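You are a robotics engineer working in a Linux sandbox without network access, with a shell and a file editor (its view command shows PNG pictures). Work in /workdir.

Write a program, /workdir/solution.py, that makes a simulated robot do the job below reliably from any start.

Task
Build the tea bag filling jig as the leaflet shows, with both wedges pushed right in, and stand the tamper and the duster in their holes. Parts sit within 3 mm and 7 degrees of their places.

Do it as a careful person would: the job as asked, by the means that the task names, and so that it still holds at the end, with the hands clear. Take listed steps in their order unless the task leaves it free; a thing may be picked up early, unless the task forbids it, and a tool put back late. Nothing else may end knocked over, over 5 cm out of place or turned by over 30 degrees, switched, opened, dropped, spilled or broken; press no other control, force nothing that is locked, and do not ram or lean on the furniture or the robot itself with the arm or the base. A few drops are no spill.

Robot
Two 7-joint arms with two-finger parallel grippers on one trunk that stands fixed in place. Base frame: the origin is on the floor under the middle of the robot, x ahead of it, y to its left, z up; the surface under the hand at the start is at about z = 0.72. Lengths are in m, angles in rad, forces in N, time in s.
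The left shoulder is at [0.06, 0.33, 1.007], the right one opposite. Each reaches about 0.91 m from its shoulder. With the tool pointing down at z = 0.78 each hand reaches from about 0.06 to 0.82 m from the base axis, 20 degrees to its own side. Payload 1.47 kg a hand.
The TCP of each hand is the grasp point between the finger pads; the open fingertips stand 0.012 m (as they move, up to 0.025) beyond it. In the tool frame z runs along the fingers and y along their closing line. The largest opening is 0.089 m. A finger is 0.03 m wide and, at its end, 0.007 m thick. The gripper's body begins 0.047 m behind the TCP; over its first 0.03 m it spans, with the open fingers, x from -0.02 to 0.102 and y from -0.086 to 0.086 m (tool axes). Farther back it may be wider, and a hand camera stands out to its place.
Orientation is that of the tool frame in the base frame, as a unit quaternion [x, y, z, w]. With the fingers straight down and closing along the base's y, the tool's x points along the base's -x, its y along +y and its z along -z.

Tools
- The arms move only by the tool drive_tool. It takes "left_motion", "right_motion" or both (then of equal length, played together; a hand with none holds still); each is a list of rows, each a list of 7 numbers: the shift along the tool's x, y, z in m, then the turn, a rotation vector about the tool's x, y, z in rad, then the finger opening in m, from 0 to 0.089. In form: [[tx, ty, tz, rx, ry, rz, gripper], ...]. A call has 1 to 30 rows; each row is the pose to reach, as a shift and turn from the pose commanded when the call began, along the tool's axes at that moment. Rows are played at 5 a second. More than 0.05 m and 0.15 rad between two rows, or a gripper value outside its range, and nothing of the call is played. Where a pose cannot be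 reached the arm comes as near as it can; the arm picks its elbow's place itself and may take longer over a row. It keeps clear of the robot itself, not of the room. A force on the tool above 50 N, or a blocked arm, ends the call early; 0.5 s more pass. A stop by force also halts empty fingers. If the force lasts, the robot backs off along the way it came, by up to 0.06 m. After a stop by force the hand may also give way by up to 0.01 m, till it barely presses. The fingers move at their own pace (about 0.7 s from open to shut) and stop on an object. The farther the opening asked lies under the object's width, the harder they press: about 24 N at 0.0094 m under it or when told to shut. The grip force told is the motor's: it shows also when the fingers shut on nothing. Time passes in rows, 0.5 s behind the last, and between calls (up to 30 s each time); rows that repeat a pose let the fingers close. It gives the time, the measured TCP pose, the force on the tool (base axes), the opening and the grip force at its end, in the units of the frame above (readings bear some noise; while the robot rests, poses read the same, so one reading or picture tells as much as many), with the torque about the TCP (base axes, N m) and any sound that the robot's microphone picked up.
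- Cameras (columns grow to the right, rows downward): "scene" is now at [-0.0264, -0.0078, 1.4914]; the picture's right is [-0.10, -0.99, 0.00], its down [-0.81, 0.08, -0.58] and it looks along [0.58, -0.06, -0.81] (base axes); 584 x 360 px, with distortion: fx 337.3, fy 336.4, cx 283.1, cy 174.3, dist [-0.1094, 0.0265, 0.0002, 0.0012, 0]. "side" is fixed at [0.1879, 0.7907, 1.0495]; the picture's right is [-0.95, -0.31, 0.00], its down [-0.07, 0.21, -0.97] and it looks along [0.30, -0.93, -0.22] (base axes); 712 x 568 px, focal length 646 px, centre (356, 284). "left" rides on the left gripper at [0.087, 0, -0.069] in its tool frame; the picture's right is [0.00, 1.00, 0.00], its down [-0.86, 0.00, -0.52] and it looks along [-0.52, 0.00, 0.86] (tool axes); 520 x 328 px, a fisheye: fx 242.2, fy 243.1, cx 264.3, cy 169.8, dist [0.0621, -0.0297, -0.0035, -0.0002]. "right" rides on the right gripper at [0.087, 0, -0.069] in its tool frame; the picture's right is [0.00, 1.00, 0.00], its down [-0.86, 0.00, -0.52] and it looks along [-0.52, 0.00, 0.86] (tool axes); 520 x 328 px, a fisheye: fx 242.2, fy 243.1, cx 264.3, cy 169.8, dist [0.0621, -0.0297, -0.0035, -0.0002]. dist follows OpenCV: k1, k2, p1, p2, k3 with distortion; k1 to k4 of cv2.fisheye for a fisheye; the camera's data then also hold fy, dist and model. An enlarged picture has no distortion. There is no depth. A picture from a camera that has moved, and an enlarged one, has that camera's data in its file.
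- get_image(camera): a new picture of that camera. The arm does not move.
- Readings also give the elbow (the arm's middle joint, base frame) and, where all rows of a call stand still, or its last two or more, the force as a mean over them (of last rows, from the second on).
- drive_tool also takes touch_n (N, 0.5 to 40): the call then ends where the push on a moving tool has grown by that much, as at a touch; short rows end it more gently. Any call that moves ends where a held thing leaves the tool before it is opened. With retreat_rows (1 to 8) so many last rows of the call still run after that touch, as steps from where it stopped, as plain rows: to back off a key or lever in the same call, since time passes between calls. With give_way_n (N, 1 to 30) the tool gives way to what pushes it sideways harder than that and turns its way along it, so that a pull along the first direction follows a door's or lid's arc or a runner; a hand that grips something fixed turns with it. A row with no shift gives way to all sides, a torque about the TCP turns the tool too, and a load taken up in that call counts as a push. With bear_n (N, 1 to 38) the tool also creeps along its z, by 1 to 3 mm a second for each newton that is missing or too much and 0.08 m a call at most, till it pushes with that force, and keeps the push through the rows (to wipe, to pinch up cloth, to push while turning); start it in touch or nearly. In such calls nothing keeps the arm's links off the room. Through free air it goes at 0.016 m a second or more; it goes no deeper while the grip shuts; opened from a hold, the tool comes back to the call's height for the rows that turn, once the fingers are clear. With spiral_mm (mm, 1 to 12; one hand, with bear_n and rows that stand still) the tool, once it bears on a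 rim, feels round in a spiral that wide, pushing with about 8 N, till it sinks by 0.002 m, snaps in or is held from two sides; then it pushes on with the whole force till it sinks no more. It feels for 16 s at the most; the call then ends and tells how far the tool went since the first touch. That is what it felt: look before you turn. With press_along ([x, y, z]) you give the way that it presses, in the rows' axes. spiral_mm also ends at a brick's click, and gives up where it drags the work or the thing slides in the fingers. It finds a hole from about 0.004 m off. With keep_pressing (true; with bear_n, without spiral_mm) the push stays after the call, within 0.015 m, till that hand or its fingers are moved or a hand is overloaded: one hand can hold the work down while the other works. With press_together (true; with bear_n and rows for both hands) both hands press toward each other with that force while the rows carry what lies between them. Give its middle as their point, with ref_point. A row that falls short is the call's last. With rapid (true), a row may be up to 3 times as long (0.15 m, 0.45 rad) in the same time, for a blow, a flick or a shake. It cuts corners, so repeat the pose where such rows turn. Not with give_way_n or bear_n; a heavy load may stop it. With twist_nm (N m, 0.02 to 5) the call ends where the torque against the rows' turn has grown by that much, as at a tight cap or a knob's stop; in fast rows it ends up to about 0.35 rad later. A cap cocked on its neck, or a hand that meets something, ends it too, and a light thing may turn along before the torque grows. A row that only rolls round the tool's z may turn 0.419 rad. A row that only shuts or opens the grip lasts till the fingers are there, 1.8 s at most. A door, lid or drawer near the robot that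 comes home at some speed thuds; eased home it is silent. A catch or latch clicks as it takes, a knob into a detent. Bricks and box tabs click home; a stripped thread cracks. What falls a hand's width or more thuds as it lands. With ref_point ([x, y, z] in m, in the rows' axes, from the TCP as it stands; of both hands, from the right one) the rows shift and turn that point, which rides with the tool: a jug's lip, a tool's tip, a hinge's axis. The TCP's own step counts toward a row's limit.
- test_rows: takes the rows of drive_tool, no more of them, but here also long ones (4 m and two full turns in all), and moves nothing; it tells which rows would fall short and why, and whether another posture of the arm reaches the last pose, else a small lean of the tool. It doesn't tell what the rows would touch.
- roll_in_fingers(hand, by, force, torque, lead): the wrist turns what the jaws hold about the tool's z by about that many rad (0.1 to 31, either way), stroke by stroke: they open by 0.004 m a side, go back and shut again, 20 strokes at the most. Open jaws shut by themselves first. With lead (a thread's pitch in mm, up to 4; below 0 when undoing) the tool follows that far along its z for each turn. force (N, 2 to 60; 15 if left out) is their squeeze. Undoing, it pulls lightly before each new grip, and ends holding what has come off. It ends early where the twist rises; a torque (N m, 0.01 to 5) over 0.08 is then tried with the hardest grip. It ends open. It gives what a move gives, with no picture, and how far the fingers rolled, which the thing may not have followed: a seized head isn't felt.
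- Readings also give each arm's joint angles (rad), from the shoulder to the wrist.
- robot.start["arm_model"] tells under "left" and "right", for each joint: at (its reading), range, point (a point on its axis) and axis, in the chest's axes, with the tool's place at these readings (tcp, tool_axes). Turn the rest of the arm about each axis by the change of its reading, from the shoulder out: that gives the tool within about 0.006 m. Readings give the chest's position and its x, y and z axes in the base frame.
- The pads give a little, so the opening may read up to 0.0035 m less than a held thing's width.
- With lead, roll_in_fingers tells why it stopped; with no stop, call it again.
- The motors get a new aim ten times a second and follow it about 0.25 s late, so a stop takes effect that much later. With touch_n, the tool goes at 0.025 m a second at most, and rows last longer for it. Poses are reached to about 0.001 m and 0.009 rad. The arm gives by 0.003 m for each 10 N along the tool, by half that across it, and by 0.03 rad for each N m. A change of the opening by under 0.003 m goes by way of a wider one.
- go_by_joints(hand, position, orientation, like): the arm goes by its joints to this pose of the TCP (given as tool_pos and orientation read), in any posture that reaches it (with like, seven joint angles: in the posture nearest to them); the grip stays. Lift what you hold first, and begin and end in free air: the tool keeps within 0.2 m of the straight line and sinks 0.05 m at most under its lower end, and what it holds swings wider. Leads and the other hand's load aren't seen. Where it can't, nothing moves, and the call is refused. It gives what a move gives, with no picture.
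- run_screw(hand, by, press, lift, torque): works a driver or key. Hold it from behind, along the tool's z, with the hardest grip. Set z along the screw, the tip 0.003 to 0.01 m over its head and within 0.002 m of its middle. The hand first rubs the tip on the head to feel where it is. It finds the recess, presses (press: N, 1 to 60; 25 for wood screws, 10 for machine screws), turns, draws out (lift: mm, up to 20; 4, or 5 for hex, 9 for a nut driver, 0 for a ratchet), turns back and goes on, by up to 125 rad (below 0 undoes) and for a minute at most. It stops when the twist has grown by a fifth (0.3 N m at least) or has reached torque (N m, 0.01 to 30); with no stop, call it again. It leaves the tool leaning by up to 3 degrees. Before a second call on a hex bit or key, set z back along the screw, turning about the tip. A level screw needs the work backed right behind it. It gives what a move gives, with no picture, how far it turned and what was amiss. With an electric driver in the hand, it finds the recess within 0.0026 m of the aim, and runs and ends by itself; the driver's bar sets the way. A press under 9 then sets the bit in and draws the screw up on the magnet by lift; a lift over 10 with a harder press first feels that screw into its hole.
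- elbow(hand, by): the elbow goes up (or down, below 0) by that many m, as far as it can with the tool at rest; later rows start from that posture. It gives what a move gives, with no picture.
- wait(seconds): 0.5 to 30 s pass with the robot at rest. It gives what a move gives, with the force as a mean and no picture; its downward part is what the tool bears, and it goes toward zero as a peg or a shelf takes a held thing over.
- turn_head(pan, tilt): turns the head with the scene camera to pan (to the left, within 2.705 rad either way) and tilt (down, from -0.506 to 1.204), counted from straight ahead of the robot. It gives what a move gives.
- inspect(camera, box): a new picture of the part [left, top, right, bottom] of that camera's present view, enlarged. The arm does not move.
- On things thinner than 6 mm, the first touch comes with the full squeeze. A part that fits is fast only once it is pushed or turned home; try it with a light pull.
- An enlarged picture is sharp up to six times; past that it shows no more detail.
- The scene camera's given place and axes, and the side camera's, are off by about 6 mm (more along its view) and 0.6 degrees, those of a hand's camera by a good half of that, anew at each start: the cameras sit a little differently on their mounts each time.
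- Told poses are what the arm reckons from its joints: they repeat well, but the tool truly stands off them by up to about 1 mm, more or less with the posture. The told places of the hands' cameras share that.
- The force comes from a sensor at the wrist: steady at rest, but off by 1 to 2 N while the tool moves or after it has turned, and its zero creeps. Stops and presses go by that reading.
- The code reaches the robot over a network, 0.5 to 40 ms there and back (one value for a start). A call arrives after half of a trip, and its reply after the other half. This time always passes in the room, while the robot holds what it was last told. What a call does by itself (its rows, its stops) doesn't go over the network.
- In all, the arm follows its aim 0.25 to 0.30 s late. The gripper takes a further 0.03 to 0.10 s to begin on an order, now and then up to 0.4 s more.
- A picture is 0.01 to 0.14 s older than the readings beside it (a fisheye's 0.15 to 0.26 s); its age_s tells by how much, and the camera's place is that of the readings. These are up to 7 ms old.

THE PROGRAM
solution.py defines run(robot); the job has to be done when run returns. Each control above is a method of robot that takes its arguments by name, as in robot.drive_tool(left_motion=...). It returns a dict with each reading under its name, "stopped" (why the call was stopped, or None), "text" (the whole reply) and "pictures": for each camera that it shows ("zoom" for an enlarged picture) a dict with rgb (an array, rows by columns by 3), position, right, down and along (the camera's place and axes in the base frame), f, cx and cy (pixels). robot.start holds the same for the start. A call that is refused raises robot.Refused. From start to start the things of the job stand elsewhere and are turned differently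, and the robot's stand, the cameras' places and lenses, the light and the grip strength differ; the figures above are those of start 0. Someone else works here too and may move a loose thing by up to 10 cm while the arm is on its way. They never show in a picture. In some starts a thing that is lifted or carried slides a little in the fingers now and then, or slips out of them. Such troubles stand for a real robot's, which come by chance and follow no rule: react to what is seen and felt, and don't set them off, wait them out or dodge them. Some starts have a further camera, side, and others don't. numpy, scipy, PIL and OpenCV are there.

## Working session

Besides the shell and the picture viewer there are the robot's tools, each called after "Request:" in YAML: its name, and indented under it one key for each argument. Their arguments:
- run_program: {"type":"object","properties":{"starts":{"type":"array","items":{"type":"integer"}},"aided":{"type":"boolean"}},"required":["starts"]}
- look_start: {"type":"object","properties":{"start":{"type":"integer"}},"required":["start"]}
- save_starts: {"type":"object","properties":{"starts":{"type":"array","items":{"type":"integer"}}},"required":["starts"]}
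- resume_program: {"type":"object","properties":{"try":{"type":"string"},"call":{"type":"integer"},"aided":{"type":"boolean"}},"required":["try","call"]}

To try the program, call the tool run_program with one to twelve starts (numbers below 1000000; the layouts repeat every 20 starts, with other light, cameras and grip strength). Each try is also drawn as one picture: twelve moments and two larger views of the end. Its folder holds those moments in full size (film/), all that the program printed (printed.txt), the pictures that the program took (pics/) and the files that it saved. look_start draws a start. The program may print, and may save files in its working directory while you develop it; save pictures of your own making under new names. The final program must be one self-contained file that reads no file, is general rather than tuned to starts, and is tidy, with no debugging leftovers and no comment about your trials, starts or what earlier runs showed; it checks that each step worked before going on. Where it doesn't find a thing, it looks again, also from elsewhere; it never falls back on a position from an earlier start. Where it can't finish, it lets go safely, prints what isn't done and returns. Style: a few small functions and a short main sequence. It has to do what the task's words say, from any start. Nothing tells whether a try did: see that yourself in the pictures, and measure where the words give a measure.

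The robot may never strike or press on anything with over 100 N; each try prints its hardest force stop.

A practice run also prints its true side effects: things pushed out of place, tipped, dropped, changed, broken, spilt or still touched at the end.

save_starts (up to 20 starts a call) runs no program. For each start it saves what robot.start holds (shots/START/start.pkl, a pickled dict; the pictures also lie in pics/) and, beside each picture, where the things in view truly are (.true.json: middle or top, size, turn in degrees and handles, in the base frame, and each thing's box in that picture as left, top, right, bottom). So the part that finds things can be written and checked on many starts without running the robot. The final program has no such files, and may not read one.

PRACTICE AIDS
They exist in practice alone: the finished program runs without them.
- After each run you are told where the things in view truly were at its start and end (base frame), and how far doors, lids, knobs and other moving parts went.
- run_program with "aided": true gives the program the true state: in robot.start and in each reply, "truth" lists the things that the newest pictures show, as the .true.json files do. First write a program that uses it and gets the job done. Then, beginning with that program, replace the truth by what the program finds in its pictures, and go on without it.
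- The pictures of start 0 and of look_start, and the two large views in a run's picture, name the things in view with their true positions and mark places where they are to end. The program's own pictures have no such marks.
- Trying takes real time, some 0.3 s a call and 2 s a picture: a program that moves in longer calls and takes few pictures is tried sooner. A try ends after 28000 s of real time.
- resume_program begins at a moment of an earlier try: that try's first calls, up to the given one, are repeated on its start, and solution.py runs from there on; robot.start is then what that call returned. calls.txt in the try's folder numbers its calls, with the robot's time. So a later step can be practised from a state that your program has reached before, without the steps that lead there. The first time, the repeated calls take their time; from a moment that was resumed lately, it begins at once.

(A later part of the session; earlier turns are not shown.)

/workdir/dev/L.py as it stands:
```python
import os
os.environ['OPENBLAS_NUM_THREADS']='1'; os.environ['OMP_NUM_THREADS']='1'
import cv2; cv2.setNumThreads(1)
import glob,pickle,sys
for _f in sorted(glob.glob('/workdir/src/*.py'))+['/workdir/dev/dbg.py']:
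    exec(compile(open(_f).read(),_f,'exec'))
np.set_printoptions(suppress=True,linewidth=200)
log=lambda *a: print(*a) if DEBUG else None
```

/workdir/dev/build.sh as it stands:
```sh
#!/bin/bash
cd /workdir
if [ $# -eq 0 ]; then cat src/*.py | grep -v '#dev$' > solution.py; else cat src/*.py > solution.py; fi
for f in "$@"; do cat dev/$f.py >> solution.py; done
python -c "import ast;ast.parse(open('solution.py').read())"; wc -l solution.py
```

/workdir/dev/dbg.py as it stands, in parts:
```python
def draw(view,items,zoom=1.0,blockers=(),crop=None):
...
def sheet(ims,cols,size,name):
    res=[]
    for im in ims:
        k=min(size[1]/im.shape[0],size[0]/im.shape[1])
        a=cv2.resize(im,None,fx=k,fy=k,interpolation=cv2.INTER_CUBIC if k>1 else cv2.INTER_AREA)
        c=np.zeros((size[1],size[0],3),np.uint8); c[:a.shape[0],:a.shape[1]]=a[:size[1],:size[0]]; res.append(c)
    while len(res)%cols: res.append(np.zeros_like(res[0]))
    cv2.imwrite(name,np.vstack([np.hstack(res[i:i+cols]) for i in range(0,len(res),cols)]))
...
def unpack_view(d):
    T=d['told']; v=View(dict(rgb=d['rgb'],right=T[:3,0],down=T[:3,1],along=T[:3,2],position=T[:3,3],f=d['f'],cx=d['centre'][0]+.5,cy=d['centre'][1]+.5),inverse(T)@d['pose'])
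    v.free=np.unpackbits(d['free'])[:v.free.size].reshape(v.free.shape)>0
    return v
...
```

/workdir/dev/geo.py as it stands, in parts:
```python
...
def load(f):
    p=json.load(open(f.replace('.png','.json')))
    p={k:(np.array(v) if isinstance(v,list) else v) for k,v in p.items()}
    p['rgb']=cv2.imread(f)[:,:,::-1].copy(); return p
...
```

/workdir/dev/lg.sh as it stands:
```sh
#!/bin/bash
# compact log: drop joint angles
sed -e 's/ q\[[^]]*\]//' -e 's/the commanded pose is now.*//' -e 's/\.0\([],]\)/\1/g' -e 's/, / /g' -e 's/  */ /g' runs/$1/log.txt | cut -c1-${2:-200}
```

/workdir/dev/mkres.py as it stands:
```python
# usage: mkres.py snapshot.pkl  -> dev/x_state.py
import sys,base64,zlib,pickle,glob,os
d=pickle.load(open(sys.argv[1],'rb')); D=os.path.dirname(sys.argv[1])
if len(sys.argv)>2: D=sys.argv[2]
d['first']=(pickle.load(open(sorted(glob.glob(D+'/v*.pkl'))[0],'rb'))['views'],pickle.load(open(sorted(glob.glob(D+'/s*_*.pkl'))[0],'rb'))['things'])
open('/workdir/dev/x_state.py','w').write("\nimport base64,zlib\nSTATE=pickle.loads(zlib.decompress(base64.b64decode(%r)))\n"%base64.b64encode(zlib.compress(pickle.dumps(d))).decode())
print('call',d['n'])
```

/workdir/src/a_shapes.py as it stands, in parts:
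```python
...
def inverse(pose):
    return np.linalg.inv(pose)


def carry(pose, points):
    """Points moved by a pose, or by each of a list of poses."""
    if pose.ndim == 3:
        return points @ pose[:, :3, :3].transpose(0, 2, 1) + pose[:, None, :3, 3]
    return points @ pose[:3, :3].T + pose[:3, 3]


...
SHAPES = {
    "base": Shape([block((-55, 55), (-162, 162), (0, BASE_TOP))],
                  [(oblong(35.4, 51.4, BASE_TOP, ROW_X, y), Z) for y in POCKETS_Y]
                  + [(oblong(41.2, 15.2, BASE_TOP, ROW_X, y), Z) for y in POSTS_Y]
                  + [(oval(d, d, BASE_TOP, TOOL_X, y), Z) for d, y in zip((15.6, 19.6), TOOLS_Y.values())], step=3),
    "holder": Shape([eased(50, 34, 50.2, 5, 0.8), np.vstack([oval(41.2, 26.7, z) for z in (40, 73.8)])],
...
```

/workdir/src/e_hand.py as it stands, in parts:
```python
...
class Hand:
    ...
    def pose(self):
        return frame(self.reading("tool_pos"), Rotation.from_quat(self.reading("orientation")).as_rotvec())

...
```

```bash
cd /workdir; dev/lg.sh 022_start31 170 | grep -vE "stock (hol|upr|bar|tool|dus|fun|tam)|go_by|reg " | head -150
```

```text
DRAG wedge right [517.4 51.9 762.6] [ 68.88 166.3 -0. ] [-7.00000000e-02 8.57252759e-18 0.00000000e+00]
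 #338 547s r drive [0 0 0 0 0 0 0] -> [428.9 -73.9 876.9] F[0.1 0 -0.4] g0.0 
 #340 551s r drive [0 -0.1 57.7 -0.8 -1.8 -0.5 0] {'touch_n': 3} -> [517.8 51.7 762.2] F[0 0.1 0.9] g0.0 stopped in row 3 (right hand): the force on the tool changed by a
 #341 557s r drive [49.5 -49.5 0.1 0 -0 -0 0] {'bear_n': 4 'press_along': [-0.0026127798318180016 -0.0010814949418623734 0.9999960018671279]} -> [447.2 51.4 760.4] F[0.2 
 #342 558s r drive [0.2 0.1 -60 0 -0 -0 0] -> [446.7 52.2 820.7] F[0 0 -0.3] g0.0 
 #343 560s r drive [0.3 0.1 -100 0 -0 -0 0] -> [446.7 52 921.2] F[0.2 0.2 0.2] g0.0 
 #345 564s r drive [0 0 0 0 0 0 89] -> [259.8 -440.2 1060.1] F[0 0.1 -0.1] g88.9 
 base 0.84 [ 0.2 -0. -0.1] [ 0. -0.02 0. ]
 stock wedge False 0.25 0.31 [0.1 0.4 0.1] [-0.08 -0.05 0.23]
 stock wedge True 0.73 1.25 [-0.1 1.2 0.1] [-0.09 -0.12 0.32]
 find wedge []
 find wedge [1.59 1.54 1.4 1.32 1.27 1.12 0.98]
 adopt wedge 1.59 10 [-140.5 231. 9.3] [-82.09 43.84 -43.79]
PLAN wedge wedge right 7.38 [-140.5 231. 9.3] [-82.09 43.84 -43.79] [-160.1 -40. 4.1] [-30.01 0.14 -0.34]
 #377 624s r drive [0 0 0 0 0 0 55] -> [491.4 -445.1 1049.9] F[0.1 0 0] g54.8 
pick wedge right moved [-3.2 1.1 2.2] [-0.2 0.43 0.06] 0.78 0.94
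 #381 631s r drive [1.9 -3.3 71.3 -1.7 -2.2 7.9 55] {'touch_n': 5} -> [461.7 78.9 746.2] F[-0.1 -0.1 -0.1] g54.8 
 #382 633s r drive [0 0 0 0 0 0 27] -> [461.7 78.8 746.3] F[0 -0.2 -0.1] g38.7 
 #383 635s r drive [-0.3 0.3 -140 0 0 -0 27] -> [461 78.3 885.7] F[0 -0.2 -0.8] g38.7 
 #385 644s r drive [-103.9 0 60 0 0 0 27] {'touch_n': 8} -> [430 -212 777.6] F[-0.2 -0.1 -0.1] g38.7 
 slid [-3.7 -0.9 3.1] [ 0.6 4.51 -0.29] 0.86 0.55
 held [-3.7 -0.9 3.1] [ 0.6 4.51 -0.29] 0.86 0.74
 #388 648s r drive [-28.9 1.2 16.1 -12.4 -78.4 5.5 27] {'touch_n': 3} -> [431.1 -212.8 747.8] F[-0.1 -0.3 1] g38.7 stopped in row 2 (right hand): the force on the tool ch
 #389 649s r drive [0 0 0 0 0 0 45] -> [431.1 -212.8 747.8] F[-0.2 0.2 0.2] g44.9 
 #390 651s r drive [65.9 0.5 -45.4 0 -0 -0 45] -> [431.2 -213.1 827.8] F[-0.2 0 -0.1] g44.9 
PLAN wedge wedge right 2.19 [-160. -35.5 0. ] [-0.01 0.05 -0.36] [ 20. 145.5 115. ] [-0. 0. 90.]
 #391 652s r drive [0 0 0 0 0 0 34] -> [431.3 -213 827.7] F[0.1 -0.1 -0.2] g33.7 
pick wedge right moved [ 1.3 -4.7 -0.9] [-0.13 0.19 0.24] 0.83 0.83
 #395 661s r drive [1.3 4.7 70.9 -4.2 -1.4 -6.2 34] {'touch_n': 5} -> [451.2 -205.6 746.8] F[-0.1 0.1 0.1] g33.7 
 #396 663s r drive [0 0 0 0 0 0 6] -> [451.1 -205.5 746.4] F[0 0.2 -0.1] g18.0 
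 #397 664s r drive [-0.1 0.3 -80 -0 0 0 6] -> [451.2 -205.6 826.9] F[0 0 -0.1] g18.0 
 #399 670s r drive [-0 -0 60 0 -0 0 6] {'touch_n': 8} -> [608.2 25.2 887.6] F[0.1 0.4 0] g18.0 
 held [ 0.4 -0.7 -0.2] [ 0.03 0.62 -0.02] 0.81 0.57
 vs seat [24.6 0.7 24.8] [ 0.16 -0.48 0.17]
 #403 673s r drive [-0.4 0.6 17.9 -2.8 -8.4 2.9 6] {'touch_n': 3} -> [609.5 24.6 870] F[0.4 0 -0.1] g18.0 
 held [-0.4 -0.1 -0.3] [-0.07 0.49 -0.01] 0.86 0.58
 vs seat [24.2 -0.4 7.3] [ 0.08 -1. 0.16]
 #407 678s r drive [0.4 -0.4 11.6 -1.3 -17.5 2.7 6] {'touch_n': 2} -> [609.1 25.2 862] F[-0.3 -0.2 0.5] g18.0 stopped in row 7 (right hand): the force on the tool changed
 #408 678s r drive [-0.2 0 -0.6 4.3 -0.5 -4.4 6] -> [608.9 25.4 861.9] F[-0.5 0 0.3] g18.0 
 #409 679s r drive [-11.9 0.2 -0.5 2.9 9.4 4.2 6] {'touch_n': 3} -> [609.4 13.9 862.6] F[0 0.4 -1.2] g18.0 
 held [ 0.1 -0.2 -0.5] [ 0.02 -0.01 0.1 ] 0.76 0.33
 vs seat [13.5 -0.4 0.7] [ 0.31 -0.17 -0.46]
 #413 683s r drive [0 0 0 0 0 0 24] -> [609.5 13 863.4] F[0.2 0 0.1] g24.0 
 #414 684s r drive [-0.9 -0.1 -80 0 0 -0 24] -> [609.3 13.4 943] F[0 -0.1 -0.6] g24.0 
 seated [12.7 -0.4 -0.8] [-0.25 -0.56 0.07] 0.95 0.71
 #418 688s r drive [0 0 0 0 0 0 58.2] -> [609.5 13.6 943.2] F[0.3 0.2 -0.2] g58.1 
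 #419 690s r drive [-0.4 -0.1 -40 0 0 -0 58.2] -> [609.5 13.4 983.2] F[0 0 0.2] g58.1 
 #421 693s r drive [-0.1 0 80 -0 -0 0 58.2] -> [610.5 -319 901.3] F[0 0.1 -0.2] g58.1 
 #422 694s r drive [0.3 0.2 29.8 2.2 -1.2 -0.3 58.2] {'touch_n': 4} -> [610.7 -319.2 871.7] F[-0.2 -0.1 -0.1] g58.1 
PINCH right 12.2
 #423 695s r drive [0.1 -0.5 0.2 2.2 -1.2 -0.3 45.2] -> [610.7 -318.9 871.9] F[-0.1 0.2 0.3] g44.9 
 #424 696s r drive [0.1 -2.2 0.4 -7.7 -3.2 -0.3 41.1] -> [611.2 -317.1 870.6] F[0 0.2 0.2] g40.7 
 #425 698s r drive [-0.4 -2.4 -1 2.2 8.8 -0.3 37.1] -> [611.2 -314.4 872.1] F[0 0 0.2] g36.7 
 #426 698s r drive [-0.4 -1.3 0.5 2.2 -1.2 1.7 33] -> [610.3 -313.2 872.1] F[0 -0.1 -0.2] g32.8 
 #427 704s r drive [0 0 0 0 0 0 0] -> [610.4 -313.2 872.2] F[0 -0.4 2.4] g31.7 
 #429 707s r drive [0 0 0 0 0 0 50] -> [610.5 -313.6 871.3] F[-0.1 0.1 0] g49.9 
 #430 708s r drive [0.2 -0.1 -60 -0 -0 -0 50] -> [610.2 -313.1 931.3] F[-0.5 -0.1 0] g49.9 
 seated [ 0.7 0.2 -0.5] [ 0.08 -0.59 -0.46] 0.93 0.54
 #434 712s r drive [0 0 0 0 0 0 58.7] -> [610.4 -313 931.6] F[0.1 0.2 -0.1] g58.7 
 #435 713s r drive [0.1 -0.1 -40 -0 -0 -0 58.7] -> [610.4 -313.4 971.3] F[-0.2 -0.1 -0.3] g58.7 
 #437 718s r drive [0.1 -0 120 -0 0 0 58.7] -> [608.6 -8.4 902] F[0 0.3 0.7] g58.7 
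 #438 720s r drive [-0.3 -0.4 30.4 -2.2 1.2 -2.3 58.7] {'touch_n': 4} -> [609.2 -9.2 871] F[0 -0.3 0.1] g58.7 
PINCH right 12.7
 #439 722s r drive [0.3 -0.1 -0.6 -2.2 1.2 -2.3 45.7] -> [609.5 -9.2 872.4] F[0 0 0.2] g46.0 
 #440 723s r drive [0.6 -2.2 0.8 -2.3 1.2 5.7 41.5] -> [608.2 -11.8 871.1] F[-0.1 0.1 -0.1] g42.0 
 #441 724s r drive [-0.7 -1.7 -0.5 7.8 -6.8 -2.3 37.2] -> [609.3 -13.3 871.3] F[0.1 0 -0.1] g36.7 
 #442 724s r drive [0.4 -1.8 -0.3 -4.3 5.2 -2.3 33] -> [608.6 -15 872.3] F[0 0 -0.4] g32.8 
 #443 730s r drive [0 0 0 0 0 0 0] -> [608.4 -14.9 872.5] F[-0.1 0.7 0.6] g31.9 
 #445 733s r drive [0 0 0 0 0 0 50] -> [608.6 -15.2 872.2] F[-0.3 0 -0.2] g49.9 
 #446 734s r drive [0.1 0.2 -60 -0 -0 -0 50] -> [608.5 -15.1 931.1] F[-0.2 0.1 -0.4] g49.9 
 seated [ 0.2 -0.9 -0.6] [ 0.13 -0.54 -0.46] 0.99 0.49
PLAN funnel funnel right 0.02 [-160.1 89.6 0.2] [ -0.12 -0.31 -45.33] [ 20. -93. 72.] [ 0. 0. -75.]
 #450 740s r drive [0 0 0 0 0 0 68] -> [608.5 -15.1 932] F[0 0 0] g68.0 
pick funnel right moved [-1. 0.4 -0.7] [0.19 0.15 0.05] 0.98 0.78
 #454 747s r drive [1.1 0 70.7 -1.2 4 -1.9 68] {'touch_n': 5} -> [428.3 -75.3 796.9] F[0 0.2 0] g68.0 
 #455 748s r drive [0 0 0 0 0 0 40] -> [428.4 -75.2 797.2] F[0.1 0 0.7] g51.9 
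 #456 750s r drive [-0.2 0.2 -80 -0 -0 0 40] -> [428.4 -75.2 876.6] F[-0.4 0.2 -0.5] g51.9 
 #458 755s r drive [-0 -0 40 0 -0 -0 40] {'touch_n': 8} -> [610.8 -257.4 944] F[0.1 -0.1 -0.4] g51.7 
 held [ 0.5 -0.7 0.1] [0.15 0.06 0.01] 0.92 0.7
 vs seat [-0.6 -0. 73.9] [-0.2 0.22 -0.1 ]
 #462 758s r drive [-0.3 -0.1 21.9 -3.5 -3.9 -1.7 40] {'touch_n': 6} -> [610.7 -257.6 922] F[0 -0.2 -0.7] g51.7 
 held [ 0.1 -0.3 0. ] [-0.07 0.08 0.01] 0.92 0.69
 vs seat [-0.1 0.6 51.8] [ 0.25 -0.03 -0.14]
 #466 761s r drive [-0.1 -0.2 5.8 4.3 0.5 -2.5 40] {'touch_n': 6} -> [610.4 -257.1 916.3] F[0 0.2 -0.6] g51.7 
 #467 763s r drive [-0.8 -0.1 8.1 -3.3 3.7 -2.5 40] {'touch_n': 6} -> [610.3 -258.5 907.4] F[0 0.2 -0.4] g51.7 
 #468 767s r drive [0.5 0.3 45.2 -2.1 -4.7 0.3 40] {'touch_n': 6} -> [610.9 -257.9 869.9] F[-0.3 -0.1 0] g51.7 stopped in row 16 (right hand): the force on the tool chang
 #469 768s r drive [0 0 0 0 0 0 58] -> [611 -257.9 869.9] F[0 -0.1 -0.1] g57.6 
 #470 770s r drive [-0.2 0.5 -80 0 0 0 58] -> [610.6 -257.6 949.5] F[-0.1 -0.3 -0.3] g57.6 
 seated [0.1 0.2 0.1] [-0.12 0.18 -0.12] 0.91 0.74
PLAN funnel funnel left 1.27 [ 22. 436.8 1.1] [ 0.35 0.23 119.58] [ 20. -31. 72.] [ 0. -0. 120.]
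 #474 775s l drive [0 0 0 0 0 0 68] -> [260.4 380 1060.4] F[1.5 -2.2 1.9] g68.0 
pick funnel left moved [-2.8 -2.2 -2.5] [-0.11 0.1 -2.47] 0.95 0.74
 #479 785s l drive [-22.3 -2.2 69.2 -14.9 3.3 40.1 68] {'touch_n': 5} -> [609.8 276.8 800] F[0.2 0 0.1] g68.0 
 #480 786s l drive [0 0 0 0 0 0 40] -> [608.9 276.8 800.4] F[0 -0.1 0.4] g52.4 
 #481 788s l drive [54.9 0.8 -150.3 0 -0 0 40] -> [609.1 277.4 960.5] F[-0.1 -0.1 -0.4] g52.4 
 held [ 0.4 2.3 -0. ] [ 1.07 -0.17 0.46] 0.92 0.54
 vs seat [ 2. -2.3 74.6] [-1.12 -0.18 -0.4 ]
 #487 797s l drive [-6.3 0.6 21.9 -15.9 3.3 -13.3 40] {'touch_n': 6} -> [606.9 -190.5 925.7] F[0 0 -0.3] g52.4 
 held [-0.1 0.6 0.1] [0.4 0.01 0.18] 0.88 0.54
 vs seat [-2.5 0.8 51.7] [-0.61 0.35 0.12]
 #491 801s l drive [-4 -1.8 4.6 -10.6 -6.2 -1.9 40] {'touch_n': 6} -> [606.9 -188.3 919.3] F[0.1 0 -0.3] g52.4 
 #492 802s l drive [-2.7 -0.9 6.9 5.1 3.9 -5.3 40] {'touch_n': 6} -> [607.2 -187.8 916] F[-0.6 0 4.2] g52.4 
 #493 804s l drive [-17.2 -1.5 47.1 2.4 -2.4 3.2 40] {'touch_n': 6} -> [607.9 -188.6 915.5] F[0.2 -0.5 0.5] g52.4 stopped in row 4 (left hand): the force on the tool chan
 CAUGHT funnel 41.7
 #494 805s l drive [1.5 0.1 -4 -0 0 -0 40] {'touch_n': 12} -> [607.9 -188 919.4] F[0.2 -0.1 -0.6] g52.4 
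 #495 805s l drive [-1.1 -0.2 -0.9 -1.9 2.2 2.5 40] {'touch_n': 6} -> [607.1 -186.6 920] F[-0.1 -0.2 -0.3] g52.4 
 #496 807s l drive [-2.6 -0.4 7.7 -1.1 -0.5 2.6 40] {'touch_n': 6} -> [607.7 -187.1 915.7] F[-0.8 0.2 4.3] g52.4 
 #497 808s l drive [-18.1 -1.2 46.5 0.1 -3.2 0 40] {'touch_n': 6} -> [608 -186.7 915.6] F[0.1 -0.3 0.7] g52.4 stopped in row 4 (left hand): the force on the tool changed 
 CAUGHT funnel 41.8
 #498 809s l drive [1.5 0.1 -3.9 0 -0 0 40] {'touch_n': 12} -> [607.4 -186.8 918.6] F[0.3 0.1 -0.8] g52.4 
 slid [ 1.7 -0.4 -0.9] [-0.01 -5.37 -0.1 ] 0.91 0.8
 held [ 1.7 -0.4 -0.9] [-0.01 -5.37 -0.1 ] 0.91 0.55
 vs seat [ 9.2 -2.2 46.7] [-0.11 -5.2 -0.43]
 #502 813s l drive [3.4 2.1 -3.9 -0.3 90.9 -5.4 40] {'touch_n': 6} -> [607.2 -188.8 924.2] F[0 0.1 -0.4] g52.4 
 held [ 0.3 -0.2 0.1] [ 0.01 -0.43 -0.06] 0.95 0.54
 vs seat [ 0.2 0.3 52.4] [ 0.49 -0.52 0.26]
 #506 816s l drive [-3.3 0.1 5.6 5.5 9 8.1 40] {'touch_n': 6} -> [606.1 -189.1 917.8] F[0 -0.2 -0.1] g52.4 
 #507 818s l drive [-3.5 -0.6 7.2 1.3 1.2 -3.2 40] {'touch_n': 6} -> [606 -188.8 910] F[0.2 0 -0.4] g52.4 
 #508 822s l drive [-20.2 -1.3 41.5 -3.4 0.3 4.9 40] {'touch_n': 6} -> [607.2 -189 871.7] F[0.3 -0.1 0.4] g52.4 stopped in row 16 (left hand): the force on the tool chang
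 #509 823s l drive [0 0 0 0 0 0 58] -> [606.1 -189 871.9] F[0 0 -0.1] g58.1 
 #510 824s l drive [35.1 1.8 -71.9 0 -0 -0 58] -> [606.3 -188.3 951.5] F[0.3 0.3 -0.1] g58.1 
 seated [ 0.3 -0.4 -0.3] [ 0.22 -0.08 0. ] 0.86 0.73
PLAN funnel funnel left 0.54 [ 15.7 341.7 3.9] [ 0.37 0.48 149.06] [20. 31. 72.] [ 0. -0. 120.]
 #514 830s l drive [0 0 0 0 0 0 68] -> [606.4 -188.4 951.9] F[0.1 0 -0.1] g68.0 
 #516 834s l drive [-20.6 -0.8 118.2 0 0 0 68] -> [600.9 179.4 873.8] F[0.5 0.2 -0.2] g68.0 
pick funnel left moved [-3.2 0.2 -1.6] [-0.25 0.13 -0.39] 0.96 0.73
 #519 839s l drive [-9.5 -0.3 70.8 4.6 -0.1 8.2 68] {'touch_n': 5} -> [602.8 178.4 802.2] F[0.1 0.2 0.1] g68.0 
 #520 841s l drive [0 0 0 0 0 0 40] -> [603 178.3 802.7] F[0.2 -0.1 0.8] g51.9 
 #521 843s l drive [30.8 0.1 -177.3 0 -0 -0 40] -> [602.7 178.6 981.8] F[0.2 0 -0.5] g51.9 
 #523 847s l drive [-7 0 39.4 -0 -0 -0 40] {'touch_n': 8} -> [608 -130 946.2] F[-0.1 0 -0.3] g51.9 
 held [0.7 1.9 0.4] [0.25 0.34 0.05] 0.95 0.57
 vs seat [-0.1 -0.7 75.1] [-0.18 0.37 -0.25]
 #527 850s l drive [-3.6 0.4 22.7 -2.3 -6.4 -4.9 40] {'touch_n': 6} -> [607.8 -130.9 922.9] F[0.1 -0.1 -0.2] g51.9 
 held [-0.1 0.3 -0. ] [-0.01 -0.05 -0.02] 0.94 0.57
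 vs seat [-0.4 0.5 51.9] [0.19 0.01 0.2 ]
 #531 853s l drive [-1.4 -0.4 5.7 2.7 -0.1 4 40] {'touch_n': 6} -> [607.9 -129.6 916.8] F[0.3 0.1 -0.2] g51.9 
 #532 855s l drive [-0.6 0.3 7.8 -2.8 -3.2 -7.2 40] {'touch_n': 6} -> [608 -131 909.3] F[0 -0.1 -0.4] g51.9 
 #533 858s l drive [-8.1 -0.4 45.5 3.9 1.7 2.3 40] {'touch_n': 6} -> [608.4 -130.9 871.3] F[0 0.1 0.3] g51.9 stopped in row 16 (left hand): the force on the tool changed 
 #534 860s l drive [0 0 0 0 0 0 58] -> [608.4 -129.9 871.3] F[-0.1 -0.1 0.1] g58.1 
 #535 861s l drive [13.4 0 -78.9 -0 0 0 58] -> [607.5 -130.5 950.9] F[0 0.2 -0.4] g58.1 
 seated [-0.3 -0.3 0. ] [ 0.02 0.01 -0.03] 0.9 0.73
PLAN funnel funnel left 0.26 [-75.3 413.1 0.5] [ 1.08 0.31 135.14] [20. 93. 72.] [ 0. -0. 105.]
 #539 866s l drive [0 0 0 0 0 0 68] -> [607.6 -130.5 951.2] F[-0.1 0.2 -0.1] g68.0 
 #541 869s l drive [-6.5 -0.4 39.5 -0 -0 0 68] -> [510.8 250.9 870.5] F[0 0 0.1] g68.0 
pick funnel left moved [-2.4 -1.2 -2.2] [-0.3 0.48 -0.42] 0.93 0.73
 #544 874s l drive [-9.9 -1.1 71.8 5.3 6.8 12.2 68] {'touch_n': 5} -> [512.5 249.8 797.8] F[-0.1 0 0.1] g68.0 
 #545 876s l drive [0 0 0 0 0 0 40] -> [512.6 249.8 798] F[0.1 0 0.3] g51.9 
 #546 877s l drive [13.5 0.1 -78.9 0 0 -0 40] -> [512.2 249.7 878.3] F[0.1 -0.1 -0.5] g51.9 
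 #548 882s l drive [-6.9 0 39.4 -0 0 0 40] {'touch_n': 8} -> [608.2 -68.1 946.3] F[0 -0.1 -0.2] g51.9 
 held [ 0.5 2. -0.1] [0.83 0.05 0.18] 0.98 0.56
```

View /workdir/runs/022_start31/film.png

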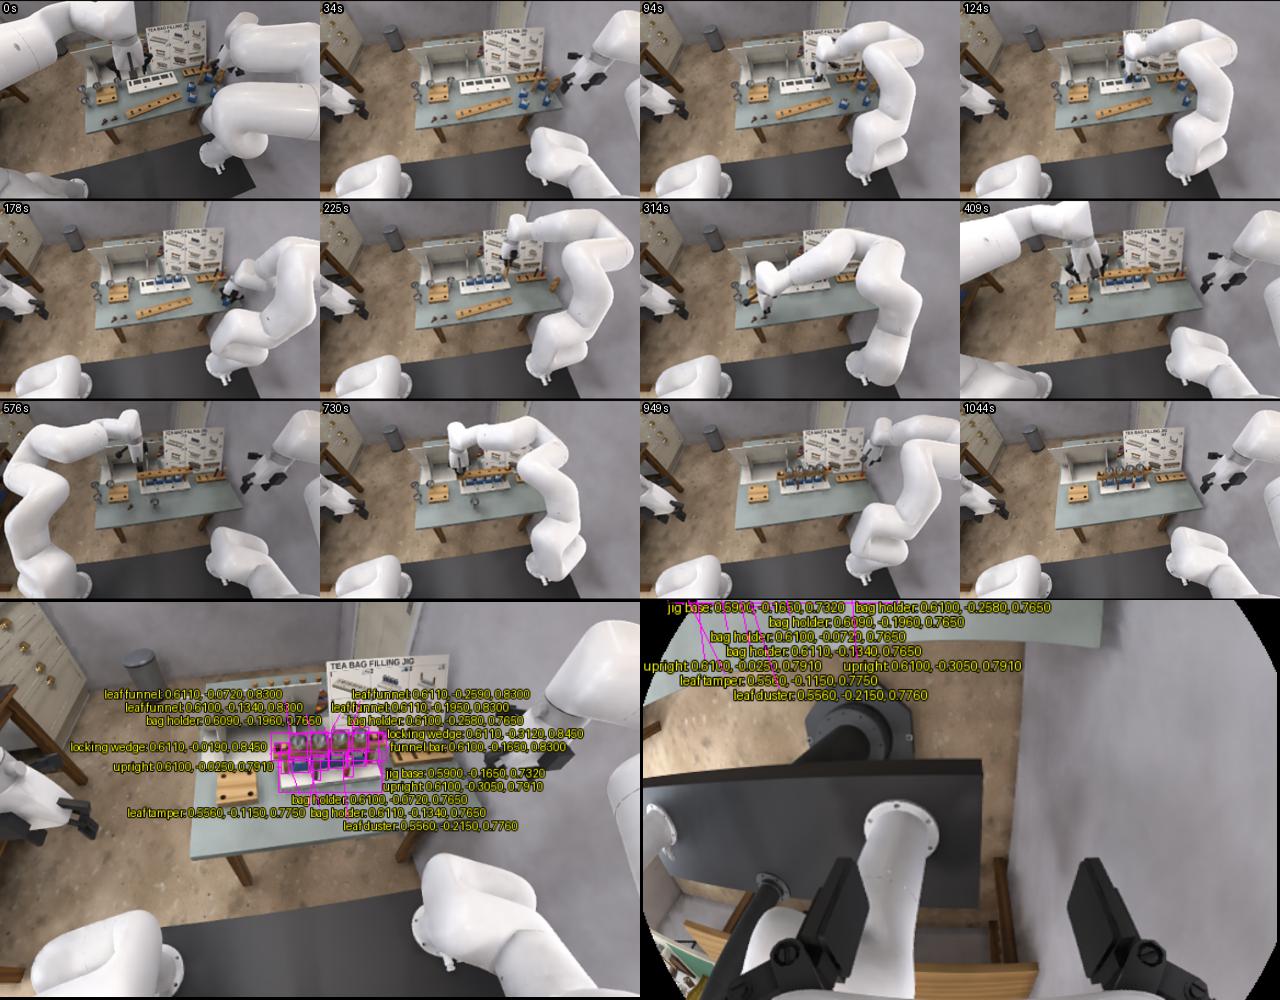

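```bash
cd /workdir; python dev/mkres.py runs/021_start35/s774_tamper.pkl; dev/build.sh dbg x_state
```

```text
call 774
2007 solution.py
```

Request:
resume_program:
  try: "021_start35"
  call: 774

```text
start 35: the program ran to its end; ended at 1944 s after 478 calls; force stops 0; side effects: none; picture: runs/023_start35/film.png
truly, at the start (base frame, m): jig base middle [0.59, -0.015, 0.732], turned -90.0 degrees; bag holder middle [0.436, -0.226, 0.757], turned 92.0 degrees; bag holder middle [0.482, -0.379, 0.757], turned -82.0 degrees; bag holder middle [0.505, -0.284, 0.757], turned 54.0 degrees; bag holder middle [0.415, -0.396, 0.757], turned 53.0 degrees; upright middle [0.392, -0.162, 0.783], turned -162.0 degrees; upright middle [0.538, -0.391, 0.783], turned 31.0 degrees; funnel bar middle [0.472, 0.026, 0.726], turned -91.0 degrees; locking wedge middle [0.423, 0.24, 0.729], turned 142.0 degrees; locking wedge middle [0.452, 0.301, 0.729], turned 97.0 degrees; leaf funnel middle [0.618, 0.375, 0.757], turned -98.0 degrees; leaf funnel middle [0.437, 0.404, 0.757], turned 81.0 degrees; leaf funnel middle [0.534, 0.245, 0.761], turned -87.0 degrees; leaf funnel middle [0.606, 0.197, 0.757], turned 126.0 degrees; leaf tamper middle [0.632, -0.345, 0.771], turned -90.0 degrees; leaf duster middle [0.632, -0.4, 0.772], turned -90.0 degrees
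truly, at the end (base frame, m): jig base middle [0.59, -0.015, 0.732], turned -90.0 degrees; bag holder middle [0.611, -0.108, 0.765], turned 90.0 degrees; bag holder middle [0.61, 0.078, 0.765], turned 90.0 degrees; bag holder middle [0.61, -0.046, 0.765], turned 90.0 degrees; bag holder middle [0.61, 0.017, 0.765], turned 90.0 degrees; upright middle [0.611, 0.125, 0.791], turned -90.0 degrees; upright middle [0.61, -0.155, 0.791], turned 90.0 degrees; funnel bar middle [0.61, -0.015, 0.83], turned -90.0 degrees; locking wedge middle [0.61, -0.161, 0.845], turned -90.0 degrees; locking wedge middle [0.611, 0.13, 0.845], turned 90.0 degrees; leaf funnel middle [0.61, -0.109, 0.83], turned -143.0 degrees; leaf funnel middle [0.61, -0.047, 0.83], turned 35.0 degrees; leaf funnel middle [0.611, 0.015, 0.83], turned -120.0 degrees; leaf funnel middle [0.611, 0.077, 0.83], turned 126.0 degrees; leaf tamper middle [0.555, 0.035, 0.775], turned 150.0 degrees; leaf duster middle [0.556, -0.065, 0.776], turned -57.0 degrees
Setback: there is no way to take hold of a tamper.
Setback: the tamper does not go in.
Setback: the tamper does not go in.
Setback: the tamper is not in its seat.
The jig is built.
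```

```bash
cd /workdir; dev/lg.sh 023_start35 150 | grep -vE "stock |go_by|base " | awk '/PLAN|SETBACK|held|slid|vs seat|CAUGHT|reg|seated|adopt|pick|DRAG/' | head -150
```

```text
SETBACK there is no way to take hold of a tamper
 adopt tamper 1.8 1 [-117.8 54.3 6.4] [ 89.3 32.1 140.62]
PLAN tamper tamper right 7.37 [-117.8 54.3 6.4] [-22.95 63.83 -10.99] [-35. 50. 8.] [ 0. -0. -15.]
pick tamper right moved [-0. 1. -0.2] [-0.19 -0.13 0.08] 0.85 0.77
 reg [-2.8 1.3 1.3] [ 0.2 0.05 -0.08] 0.93 0.39
 reg [-0.1 0.1 -0.1] [-0. 0. 0.] 0.2 0.01
 held [-0.7 -0.4 0. ] [-0.23 -0.33 0.47] 0.85 0.66
 vs seat [ 3.7 -0.7 46.9] [ 0.29 -0.17 -0.22]
 reg [-3.4 1.1 1.2] [ 0.22 -0.07 -0.02] 0.96 0.4
 reg [ 0. -0. 0.] [ 0. -0. -0.] 0.05 0.04
 held [-0.3 -0.5 -0. ] [-0.14 -0.19 0.33] 0.78 0.66
 vs seat [ 0.6 0.8 25. ] [ 0.45 -0.12 0.12]
 CAUGHT tamper 15.6
 CAUGHT tamper 15.7
 reg [-3.1 0.5 1.2] [ 0.25 -0.11 -0.07] 0.95 0.37
 reg [ 0. -0. -0.] [ 0. 0. -0.] 0.03 0.04
 held [-0.6 -0.3 0.6] [-0. 0.11 0.07] 0.81 0.65
 vs seat [ 0.4 1.1 18.9] [ 0.01 -0.04 0.02]
 reg [-3. 0.9 1.1] [ 0.25 -0.07 -0.06] 0.95 0.4
 reg [0. 0. 0.] [ 0. -0. -0.] 0.04 0.04
 held [0. 0.2 0.4] [ 0.04 0.02 -0.12] 0.86 0.66
 vs seat [-0.1 -0.5 24.8] [-0.09 -0.06 0.03]
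 CAUGHT tamper 15.7
 CAUGHT tamper 15.7
 CAUGHT tamper 15.4
 CAUGHT tamper 15.4
 CAUGHT tamper 15.6
 CAUGHT tamper 15.7
 CAUGHT tamper 15.4
 reg [-3. 0.6 0.9] [ 0.25 -0.11 -0.06] 0.94 0.36
 reg [ 0. -0. 0.] [ 0. -0. -0.] 0.03 0.04
 slid [-1.1 -0.3 -2.1] [ 0.25 3.64 -0.31] 0.8 0.68
 held [-1.1 -0.3 -2.1] [ 0.25 3.64 -0.31] 0.8 0.64
 vs seat [-4. -2.3 19. ] [-0.82 3.68 -0.27]
 reg [-2.9 0.4 1. ] [ 0.24 -0.12 -0.07] 0.96 0.4
 reg [-0.2 0.2 -0.1] [-0. 0. 0.01] 0.17 0.04
 held [0.1 0.4 0.2] [-0.06 0.11 0.02] 0.83 0.65
 vs seat [-0.4 0.3 25.5] [0.24 0.31 0.26]
 CAUGHT tamper 15.6
 CAUGHT tamper 15.4
 CAUGHT tamper 15.4
 CAUGHT tamper 15.1
 CAUGHT tamper 15.3
 CAUGHT tamper 15.3
 CAUGHT tamper 15.2
 CAUGHT tamper 14.9
 CAUGHT tamper 15.4
 CAUGHT tamper 14.9
 CAUGHT tamper 15.2
 CAUGHT tamper 14.6
 CAUGHT tamper 15.0
SETBACK the tamper does not go in
 slid [-5.7 0. -1.2] [-0.17 13.68 0.38] 0.83 0.43
 held [-5.7 0. -1.2] [-0.17 13.68 0.38] 0.83 0.63
PLAN tamper tamper right 6.37 [-194.7 24. 7.6] [ 33.41 82.67 -34.93] [-35. 50. 8.] [ 0. -0. -15.]
pick tamper right moved [ 0.6 -0.5 -0.4] [0.28 0.07 0. ] 0.93 1.0
 reg [-3.5 1.2 1.5] [ 0.14 0.2 -0.03] 0.91 0.45
 reg [ 0. -0. 0.1] [-0.01 0.01 0.01] 0.67 0.04
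 slid [-2.6 -1. 5. ] [-0.26 0.37 0.63] 0.85 0.72
 held [-2.6 -1. 5. ] [-0.26 0.37 0.63] 0.85 0.66
 vs seat [ 8.8 -0.2 44.1] [ 0.51 0.09 -0.07]
 reg [ 2.1 -0.2 -0.5] [ 0.13 -0.24 -0.07] 0.93 0.32
 reg [-1.3 0.1 -0.9] [ 0.04 -0. -0.05] 0.64 0.03
 held [-0.3 0. 0.3] [-0.03 -0.11 0.02] 0.82 0.66
 vs seat [-5.6 0.1 27.2] [0.02 0.35 0.04]
 CAUGHT tamper 15.9
 CAUGHT tamper 15.8
 reg [-3.3 1. 1.3] [ 0.24 0.04 -0.02] 0.96 0.37
 reg [-1.3 0.1 -0.9] [ 0.04 -0. -0.05] 0.56 0.03
 held [-0.1 0. 0.4] [ 0.02 0.02 -0.03] 0.84 0.67
 vs seat [ 5.5 1.3 16.9] [ 0.01 -0.69 -0.15]
 reg [-3.5 1.2 1.4] [ 0.19 0.06 -0.05] 0.93 0.4
 reg [-1.3 0.3 -0.8] [ 0.04 -0. -0.04] 0.54 0.03
 held [-0.2 0.1 -0. ] [-0.04 -0.07 0.03] 0.81 0.67
 vs seat [ 0. 0.4 25.1] [-0.02 -0.11 0.5 ]
 CAUGHT tamper 13.8
 CAUGHT tamper 13.8
 CAUGHT tamper 13.6
 CAUGHT tamper 13.6
 CAUGHT tamper 13.2
 CAUGHT tamper 13.1
 CAUGHT tamper 12.5
 reg [-3.4 1. 1.3] [ 0.22 0.05 -0.05] 0.94 0.38
 reg [-1.3 0.3 -0.8] [ 0.04 -0.01 -0.05] 0.53 0.03
 slid [-0.5 -0.1 -3.7] [ 0.35 1.82 -0.36] 0.79 0.68
 held [-0.5 -0.1 -3.7] [ 0.35 1.82 -0.36] 0.79 0.65
 vs seat [-3.5 -2.5 20.9] [-0.49 1.56 0.09]
 reg [-3.4 1.1 1.3] [ 0.22 0.07 -0.04] 0.95 0.4
 reg [-1.2 0. -0.8] [ 0.04 -0. -0.05] 0.54 0.03
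 slid [-1.4 -0.1 -2.2] [-0.02 3.95 0.11] 0.78 0.66
 held [-1.4 -0.1 -2.2] [-0.02 3.95 0.11] 0.78 0.65
 vs seat [-5.1 0.2 26.2] [0.22 4.33 0.13]
 CAUGHT tamper 15.5
 CAUGHT tamper 15.5
 CAUGHT tamper 15.4
 CAUGHT tamper 15.4
 CAUGHT tamper 15.5
 CAUGHT tamper 15.3
 CAUGHT tamper 15.5
 CAUGHT tamper 15.5
 CAUGHT tamper 15.6
 CAUGHT tamper 15.1
 CAUGHT tamper 15.5
 CAUGHT tamper 15.3
 CAUGHT tamper 15.7
SETBACK the tamper does not go in
 slid [-1. -0. -2.7] [-0.12 6.02 0.24] 0.8 0.6
 held [-1. -0. -2.7] [-0.12 6.02 0.24] 0.8 0.65
PLAN tamper tamper right 6.58 [-193.4 23.9 7.7] [ 98.53 -40.21 103.3 ] [-35. 50. 8.] [ -0. -0. 165.]
pick tamper right moved [ 0.8 1.9 -2. ] [ 0.09 -0.13 0.01] 0.89 0.98
 reg [-2.9 0.1 0. ] [ 0.09 -0.01 0.12] 0.85 0.26
 reg [-0. -0. -0.] [-0. 0. -0.] 0.08 0.02
 held [ 1.9 1. -2. ] [-0.09 -0.16 0.05] 0.83 0.6
 vs seat [-2.1 0.3 49.2] [ 0.16 0.08 -0.24]
 reg [-2.8 -0.2 -0.1] [ 0.08 -0.03 0.1 ] 0.82 0.33
 reg [ 0. -0. -0.] [-0. 0. -0.] 0.01 0.04
 held [0.1 0.2 0.3] [-0.03 -0.04 -0.01] 0.8 0.59
 vs seat [ 0.5 -0.3 24.9] [-0.33 -0.22 0.2 ]
 reg [-2. 0.3 0.1] [ 0.13 -0.04 -0.22] 0.72 0.17
 reg [ 0. -0. 0.] [ 0. -0. -0.] 0.0 0.0
 seated [ 0.5 -1.7 -0.2] [ 1.21 0.37 -0. ] 0.42 0.34
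SETBACK the tamper is not in its seat
 adopt tamper 1.84 1 [-54.3 -80.9 32. ] [-131.76 22.27 105.5 ]
PLAN tamper tamper right 6.88 [-54.3 -80.9 32. ] [ -17.19 -101.7 -11.2 ] [-35. 50. 8.] [ -0. 0. 165.]
pick tamper right moved [ 0.3 -0.4 0.9] [-0.31 -0.26 0.09] 0.81 0.97
 reg [-2.4 -0. -0.8] [ 0.05 -0.13 0.09] 0.83 0.15
 reg [-1.2 0. -0.9] [ 0.03 -0. -0.04] 0.86 0.01
 held [ 0.2 1.1 -0.1] [-0.3 0.01 -0.31] 0.78 0.65
 vs seat [-2.1 1.7 48.1] [ 0.79 -0.22 -0.3 ]
 reg [-2.2 -0.2 -0.3] [ 0.04 -0.09 0.11] 0.82 0.2
 reg [0.1 0.1 0.1] [ 0. -0. -0.] 0.35 0.01
 held [ 0.7 -0.2 0. ] [-0.16 -1.07 -0.32] 0.85 0.68
 vs seat [ 1.1 -0.2 24.3] [ 0.12 -0.93 0.13]
 reg [-2.4 0.1 -1.4] [-0.01 -0.12 0.04] 0.81 0.12
 reg [-1.3 0. -0.9] [ 0.03 -0. -0.05] 0.93 0.01
 seated [-0.2 -0.2 0.6] [-0.19 -0.32 -0.04] 0.77 0.48
 reg [-0.8 -0.2 1.4] [-0.04 -0.02 -0.19] 0.87 0.27
 reg [ 0.9 -0.8 -0.1] [ 0.23 0. -0.07] 0.96 0.3
 seated [ 0.4 0.5 -0.4] [-0.02 -0.39 -0.27] 0.9 0.44
```

```bash
cd /workdir; cat dev/ov.py; ls runs/023_start35/k*; dev/lg.sh 023_start35 190 | grep -A22 -m1 "PLAN tamper" | grep -v "reg "
```

```text
exec(open('/workdir/dev/L.py').read())
# usage: ov.py out files...   raw + overlay crops
ims=[]
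for f in sys.argv[2:]:
    d=pickle.load(open(f,'rb')); bl=[(SHAPES[k],p) for k,p,*s in d['things'] if np.abs(p-d["pose"])[:3,3].max()>0.012 or k!=d["kind"]]
    for v in map(unpack_view,d['views']):
        sh=SHAPES[d['kind']]
        px=v.project(carry(d['pose'],sh.corners)); lo=np.maximum(px.min(0)-25,0).astype(int); hi=(px.max(0)+25).astype(int)
        z=max(1,min(4,480/(hi-lo).max()))
        im=draw(v,[(sh,d['pose'])],z,bl); m=cv2.resize((~v.free).astype(np.uint8),im.shape[1::-1],interpolation=cv2.INTER_NEAREST)>0
        im[m]=(im[m]*0.7+np.array([0,0,70])).astype(np.uint8)
        l,h=(lo*z).astype(int),(hi*z).astype(int)
        ims.append(im[l[1]:h[1],l[0]:h[0]])
sheet(ims,min(4,len(ims)),(400,420),'v/'+sys.argv[1]+'.png')
runs/023_start35/k001_pick_tamper.pkl
runs/023_start35/k002_held_tamper.pkl
runs/023_start35/k003_held_tamper.pkl
runs/023_start35/k004_held_tamper.pkl
runs/023_start35/k005_held_tamper.pkl
runs/023_start35/k006_held_tamper.pkl
runs/023_start35/k007_held_tamper.pkl
runs/023_start35/k008_held_tamper.pkl
runs/023_start35/k009_pick_tamper.pkl
runs/023_start35/k010_held_tamper.pkl
runs/023_start35/k011_held_tamper.pkl
runs/023_start35/k012_held_tamper.pkl
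runs/023_start35/k013_held_tamper.pkl
runs/023_start35/k014_held_tamper.pkl
runs/023_start35/k015_held_tamper.pkl
runs/023_start35/k016_held_tamper.pkl
runs/023_start35/k017_pick_tamper.pkl
runs/023_start35/k018_held_tamper.pkl
runs/023_start35/k019_held_tamper.pkl
runs/023_start35/k020_seated_tamper.pkl
runs/023_start35/k021_pick_tamper.pkl
runs/023_start35/k022_held_tamper.pkl
runs/023_start35/k023_held_tamper.pkl
runs/023_start35/k024_seated_tamper.pkl
runs/023_start35/k025_seated_wedge.pkl
PLAN tamper tamper right 7.37 [-117.8 54.3 6.4] [-22.95 63.83 -10.99] [-35. 50. 8.] [ 0. -0. -15.]
 #812 1265s r drive [0 0 0 0 0 0 30] -> [489.4 -295.8 1050] F[-0.2 0.5 -0.1] g29.6 
 #813 1270s r go_by -> [509.7 58.9 875.4] F[-0.8 2.1 -1.1] g29.6 
 #814 1271s r drive [-3.4 16.3 36.4 -0 -0 -0 30] -> [509.6 58.6 835.2] F[-0.9 1.9 -1] g29.6 
pick tamper right moved [-0. 1. -0.2] [-0.19 -0.13 0.08] 0.85 0.77
 #817 1276s r drive [-6 29.9 63.8 1.6 -4.1 -4.1 30] {'touch_n': 5} -> [509.6 60.4 764.7] F[0 0.1 -0.1] g29.6 
 #818 1278s r drive [0 0 0 0 0 0 2] -> [509.7 60.2 764.7] F[0.2 0.2 0.8] g13.6 
 #819 1279s r drive [10.1 -48.9 -109.1 -0 0 -0 2] -> [509 59.8 883.9] F[-0.1 -0.2 -0.7] g13.6 
 #820 1282s r go_by -> [532.9 40.5 967.1] F[0.1 0.1 0.2] g13.6 
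 #821 1288s r drive [121.3 0 69.8 -0 0 -0 2] {'touch_n': 8} -> [533 40.8 827.2] F[-0.2 0.3 0] g13.6 
 held [-0.7 -0.4 0. ] [-0.23 -0.33 0.47] 0.85 0.66
 vs seat [ 3.7 -0.7 46.9] [ 0.29 -0.17 -0.22]
 #825 1292s r drive [20.8 1 7.8 -0.8 3 -6.4 2] {'touch_n': 6} -> [529.7 42.7 804.6] F[0.3 -0.3 -0.3] g13.6 
 held [-0.3 -0.5 -0. ] [-0.14 -0.19 0.33] 0.78 0.66
 vs seat [ 0.6 0.8 25. ] [ 0.45 -0.12 0.12]
 #829 1296s r drive [5.4 -0.3 2.6 5.7 2.2 -5.7 2] {'touch_n': 6} -> [528.6 43.2 799.4] F[0.1 -0.2 -0.4] g13.6 
 #830 1298s r drive [7 -0 4.6 0.8 3.4 1.7 2] {'touch_n': 6} -> [529.8 42.8 795.6] F[0.4 -0.1 0.9] g13.6 stopped in row 6 (right hand): the force on the tool changed by as much as was asked; 
 CAUGHT tamper 15.6
 #831 1299s r drive [-3 -0 -1.7 -0 0 -0 2] {'touch_n': 12} -> [529.5 42.8 798.8] F[-0.1 0 -0.1] g13.6 
```

```bash
cd /workdir; cat > dev/ovj.py <<'E'
exec(open('/workdir/dev/L.py').read())
# usage: ovj.py out files...  whole first view with the part and the base drawn
ims=[]
for f in sys.argv[2:]:
    d=pickle.load(open(f,'rb')); bl=[(SHAPES[k],p) for k,p,*s in d['things']]+[(SHAPES[d['kind']],d['pose'])]
    v=unpack_view(d['views'][0]); ims.append(draw(v,[(SHAPES[d['kind']],d['pose']),(SHAPES['base'],d['things'][0][1],(0,0,255))],1.0,bl))
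    print(v.rgb.shape,np.round(carry(inverse(d['jig']),v.pose[:3,3])*1000))
sheet(ims,2,(680,600),'v/'+sys.argv[1]+'.png')
E
python dev/ovj.py a runs/023_start35/k00{3,4}_* runs/023_start35/k01{3,9}_*
```

```text
(520, 520, 3) [-160.   89.   46.]
(520, 520, 3) [-160.   90.   40.]
(520, 520, 3) [-171.   91.   67.]
(520, 520, 3) [-77.  55. 196.]
```

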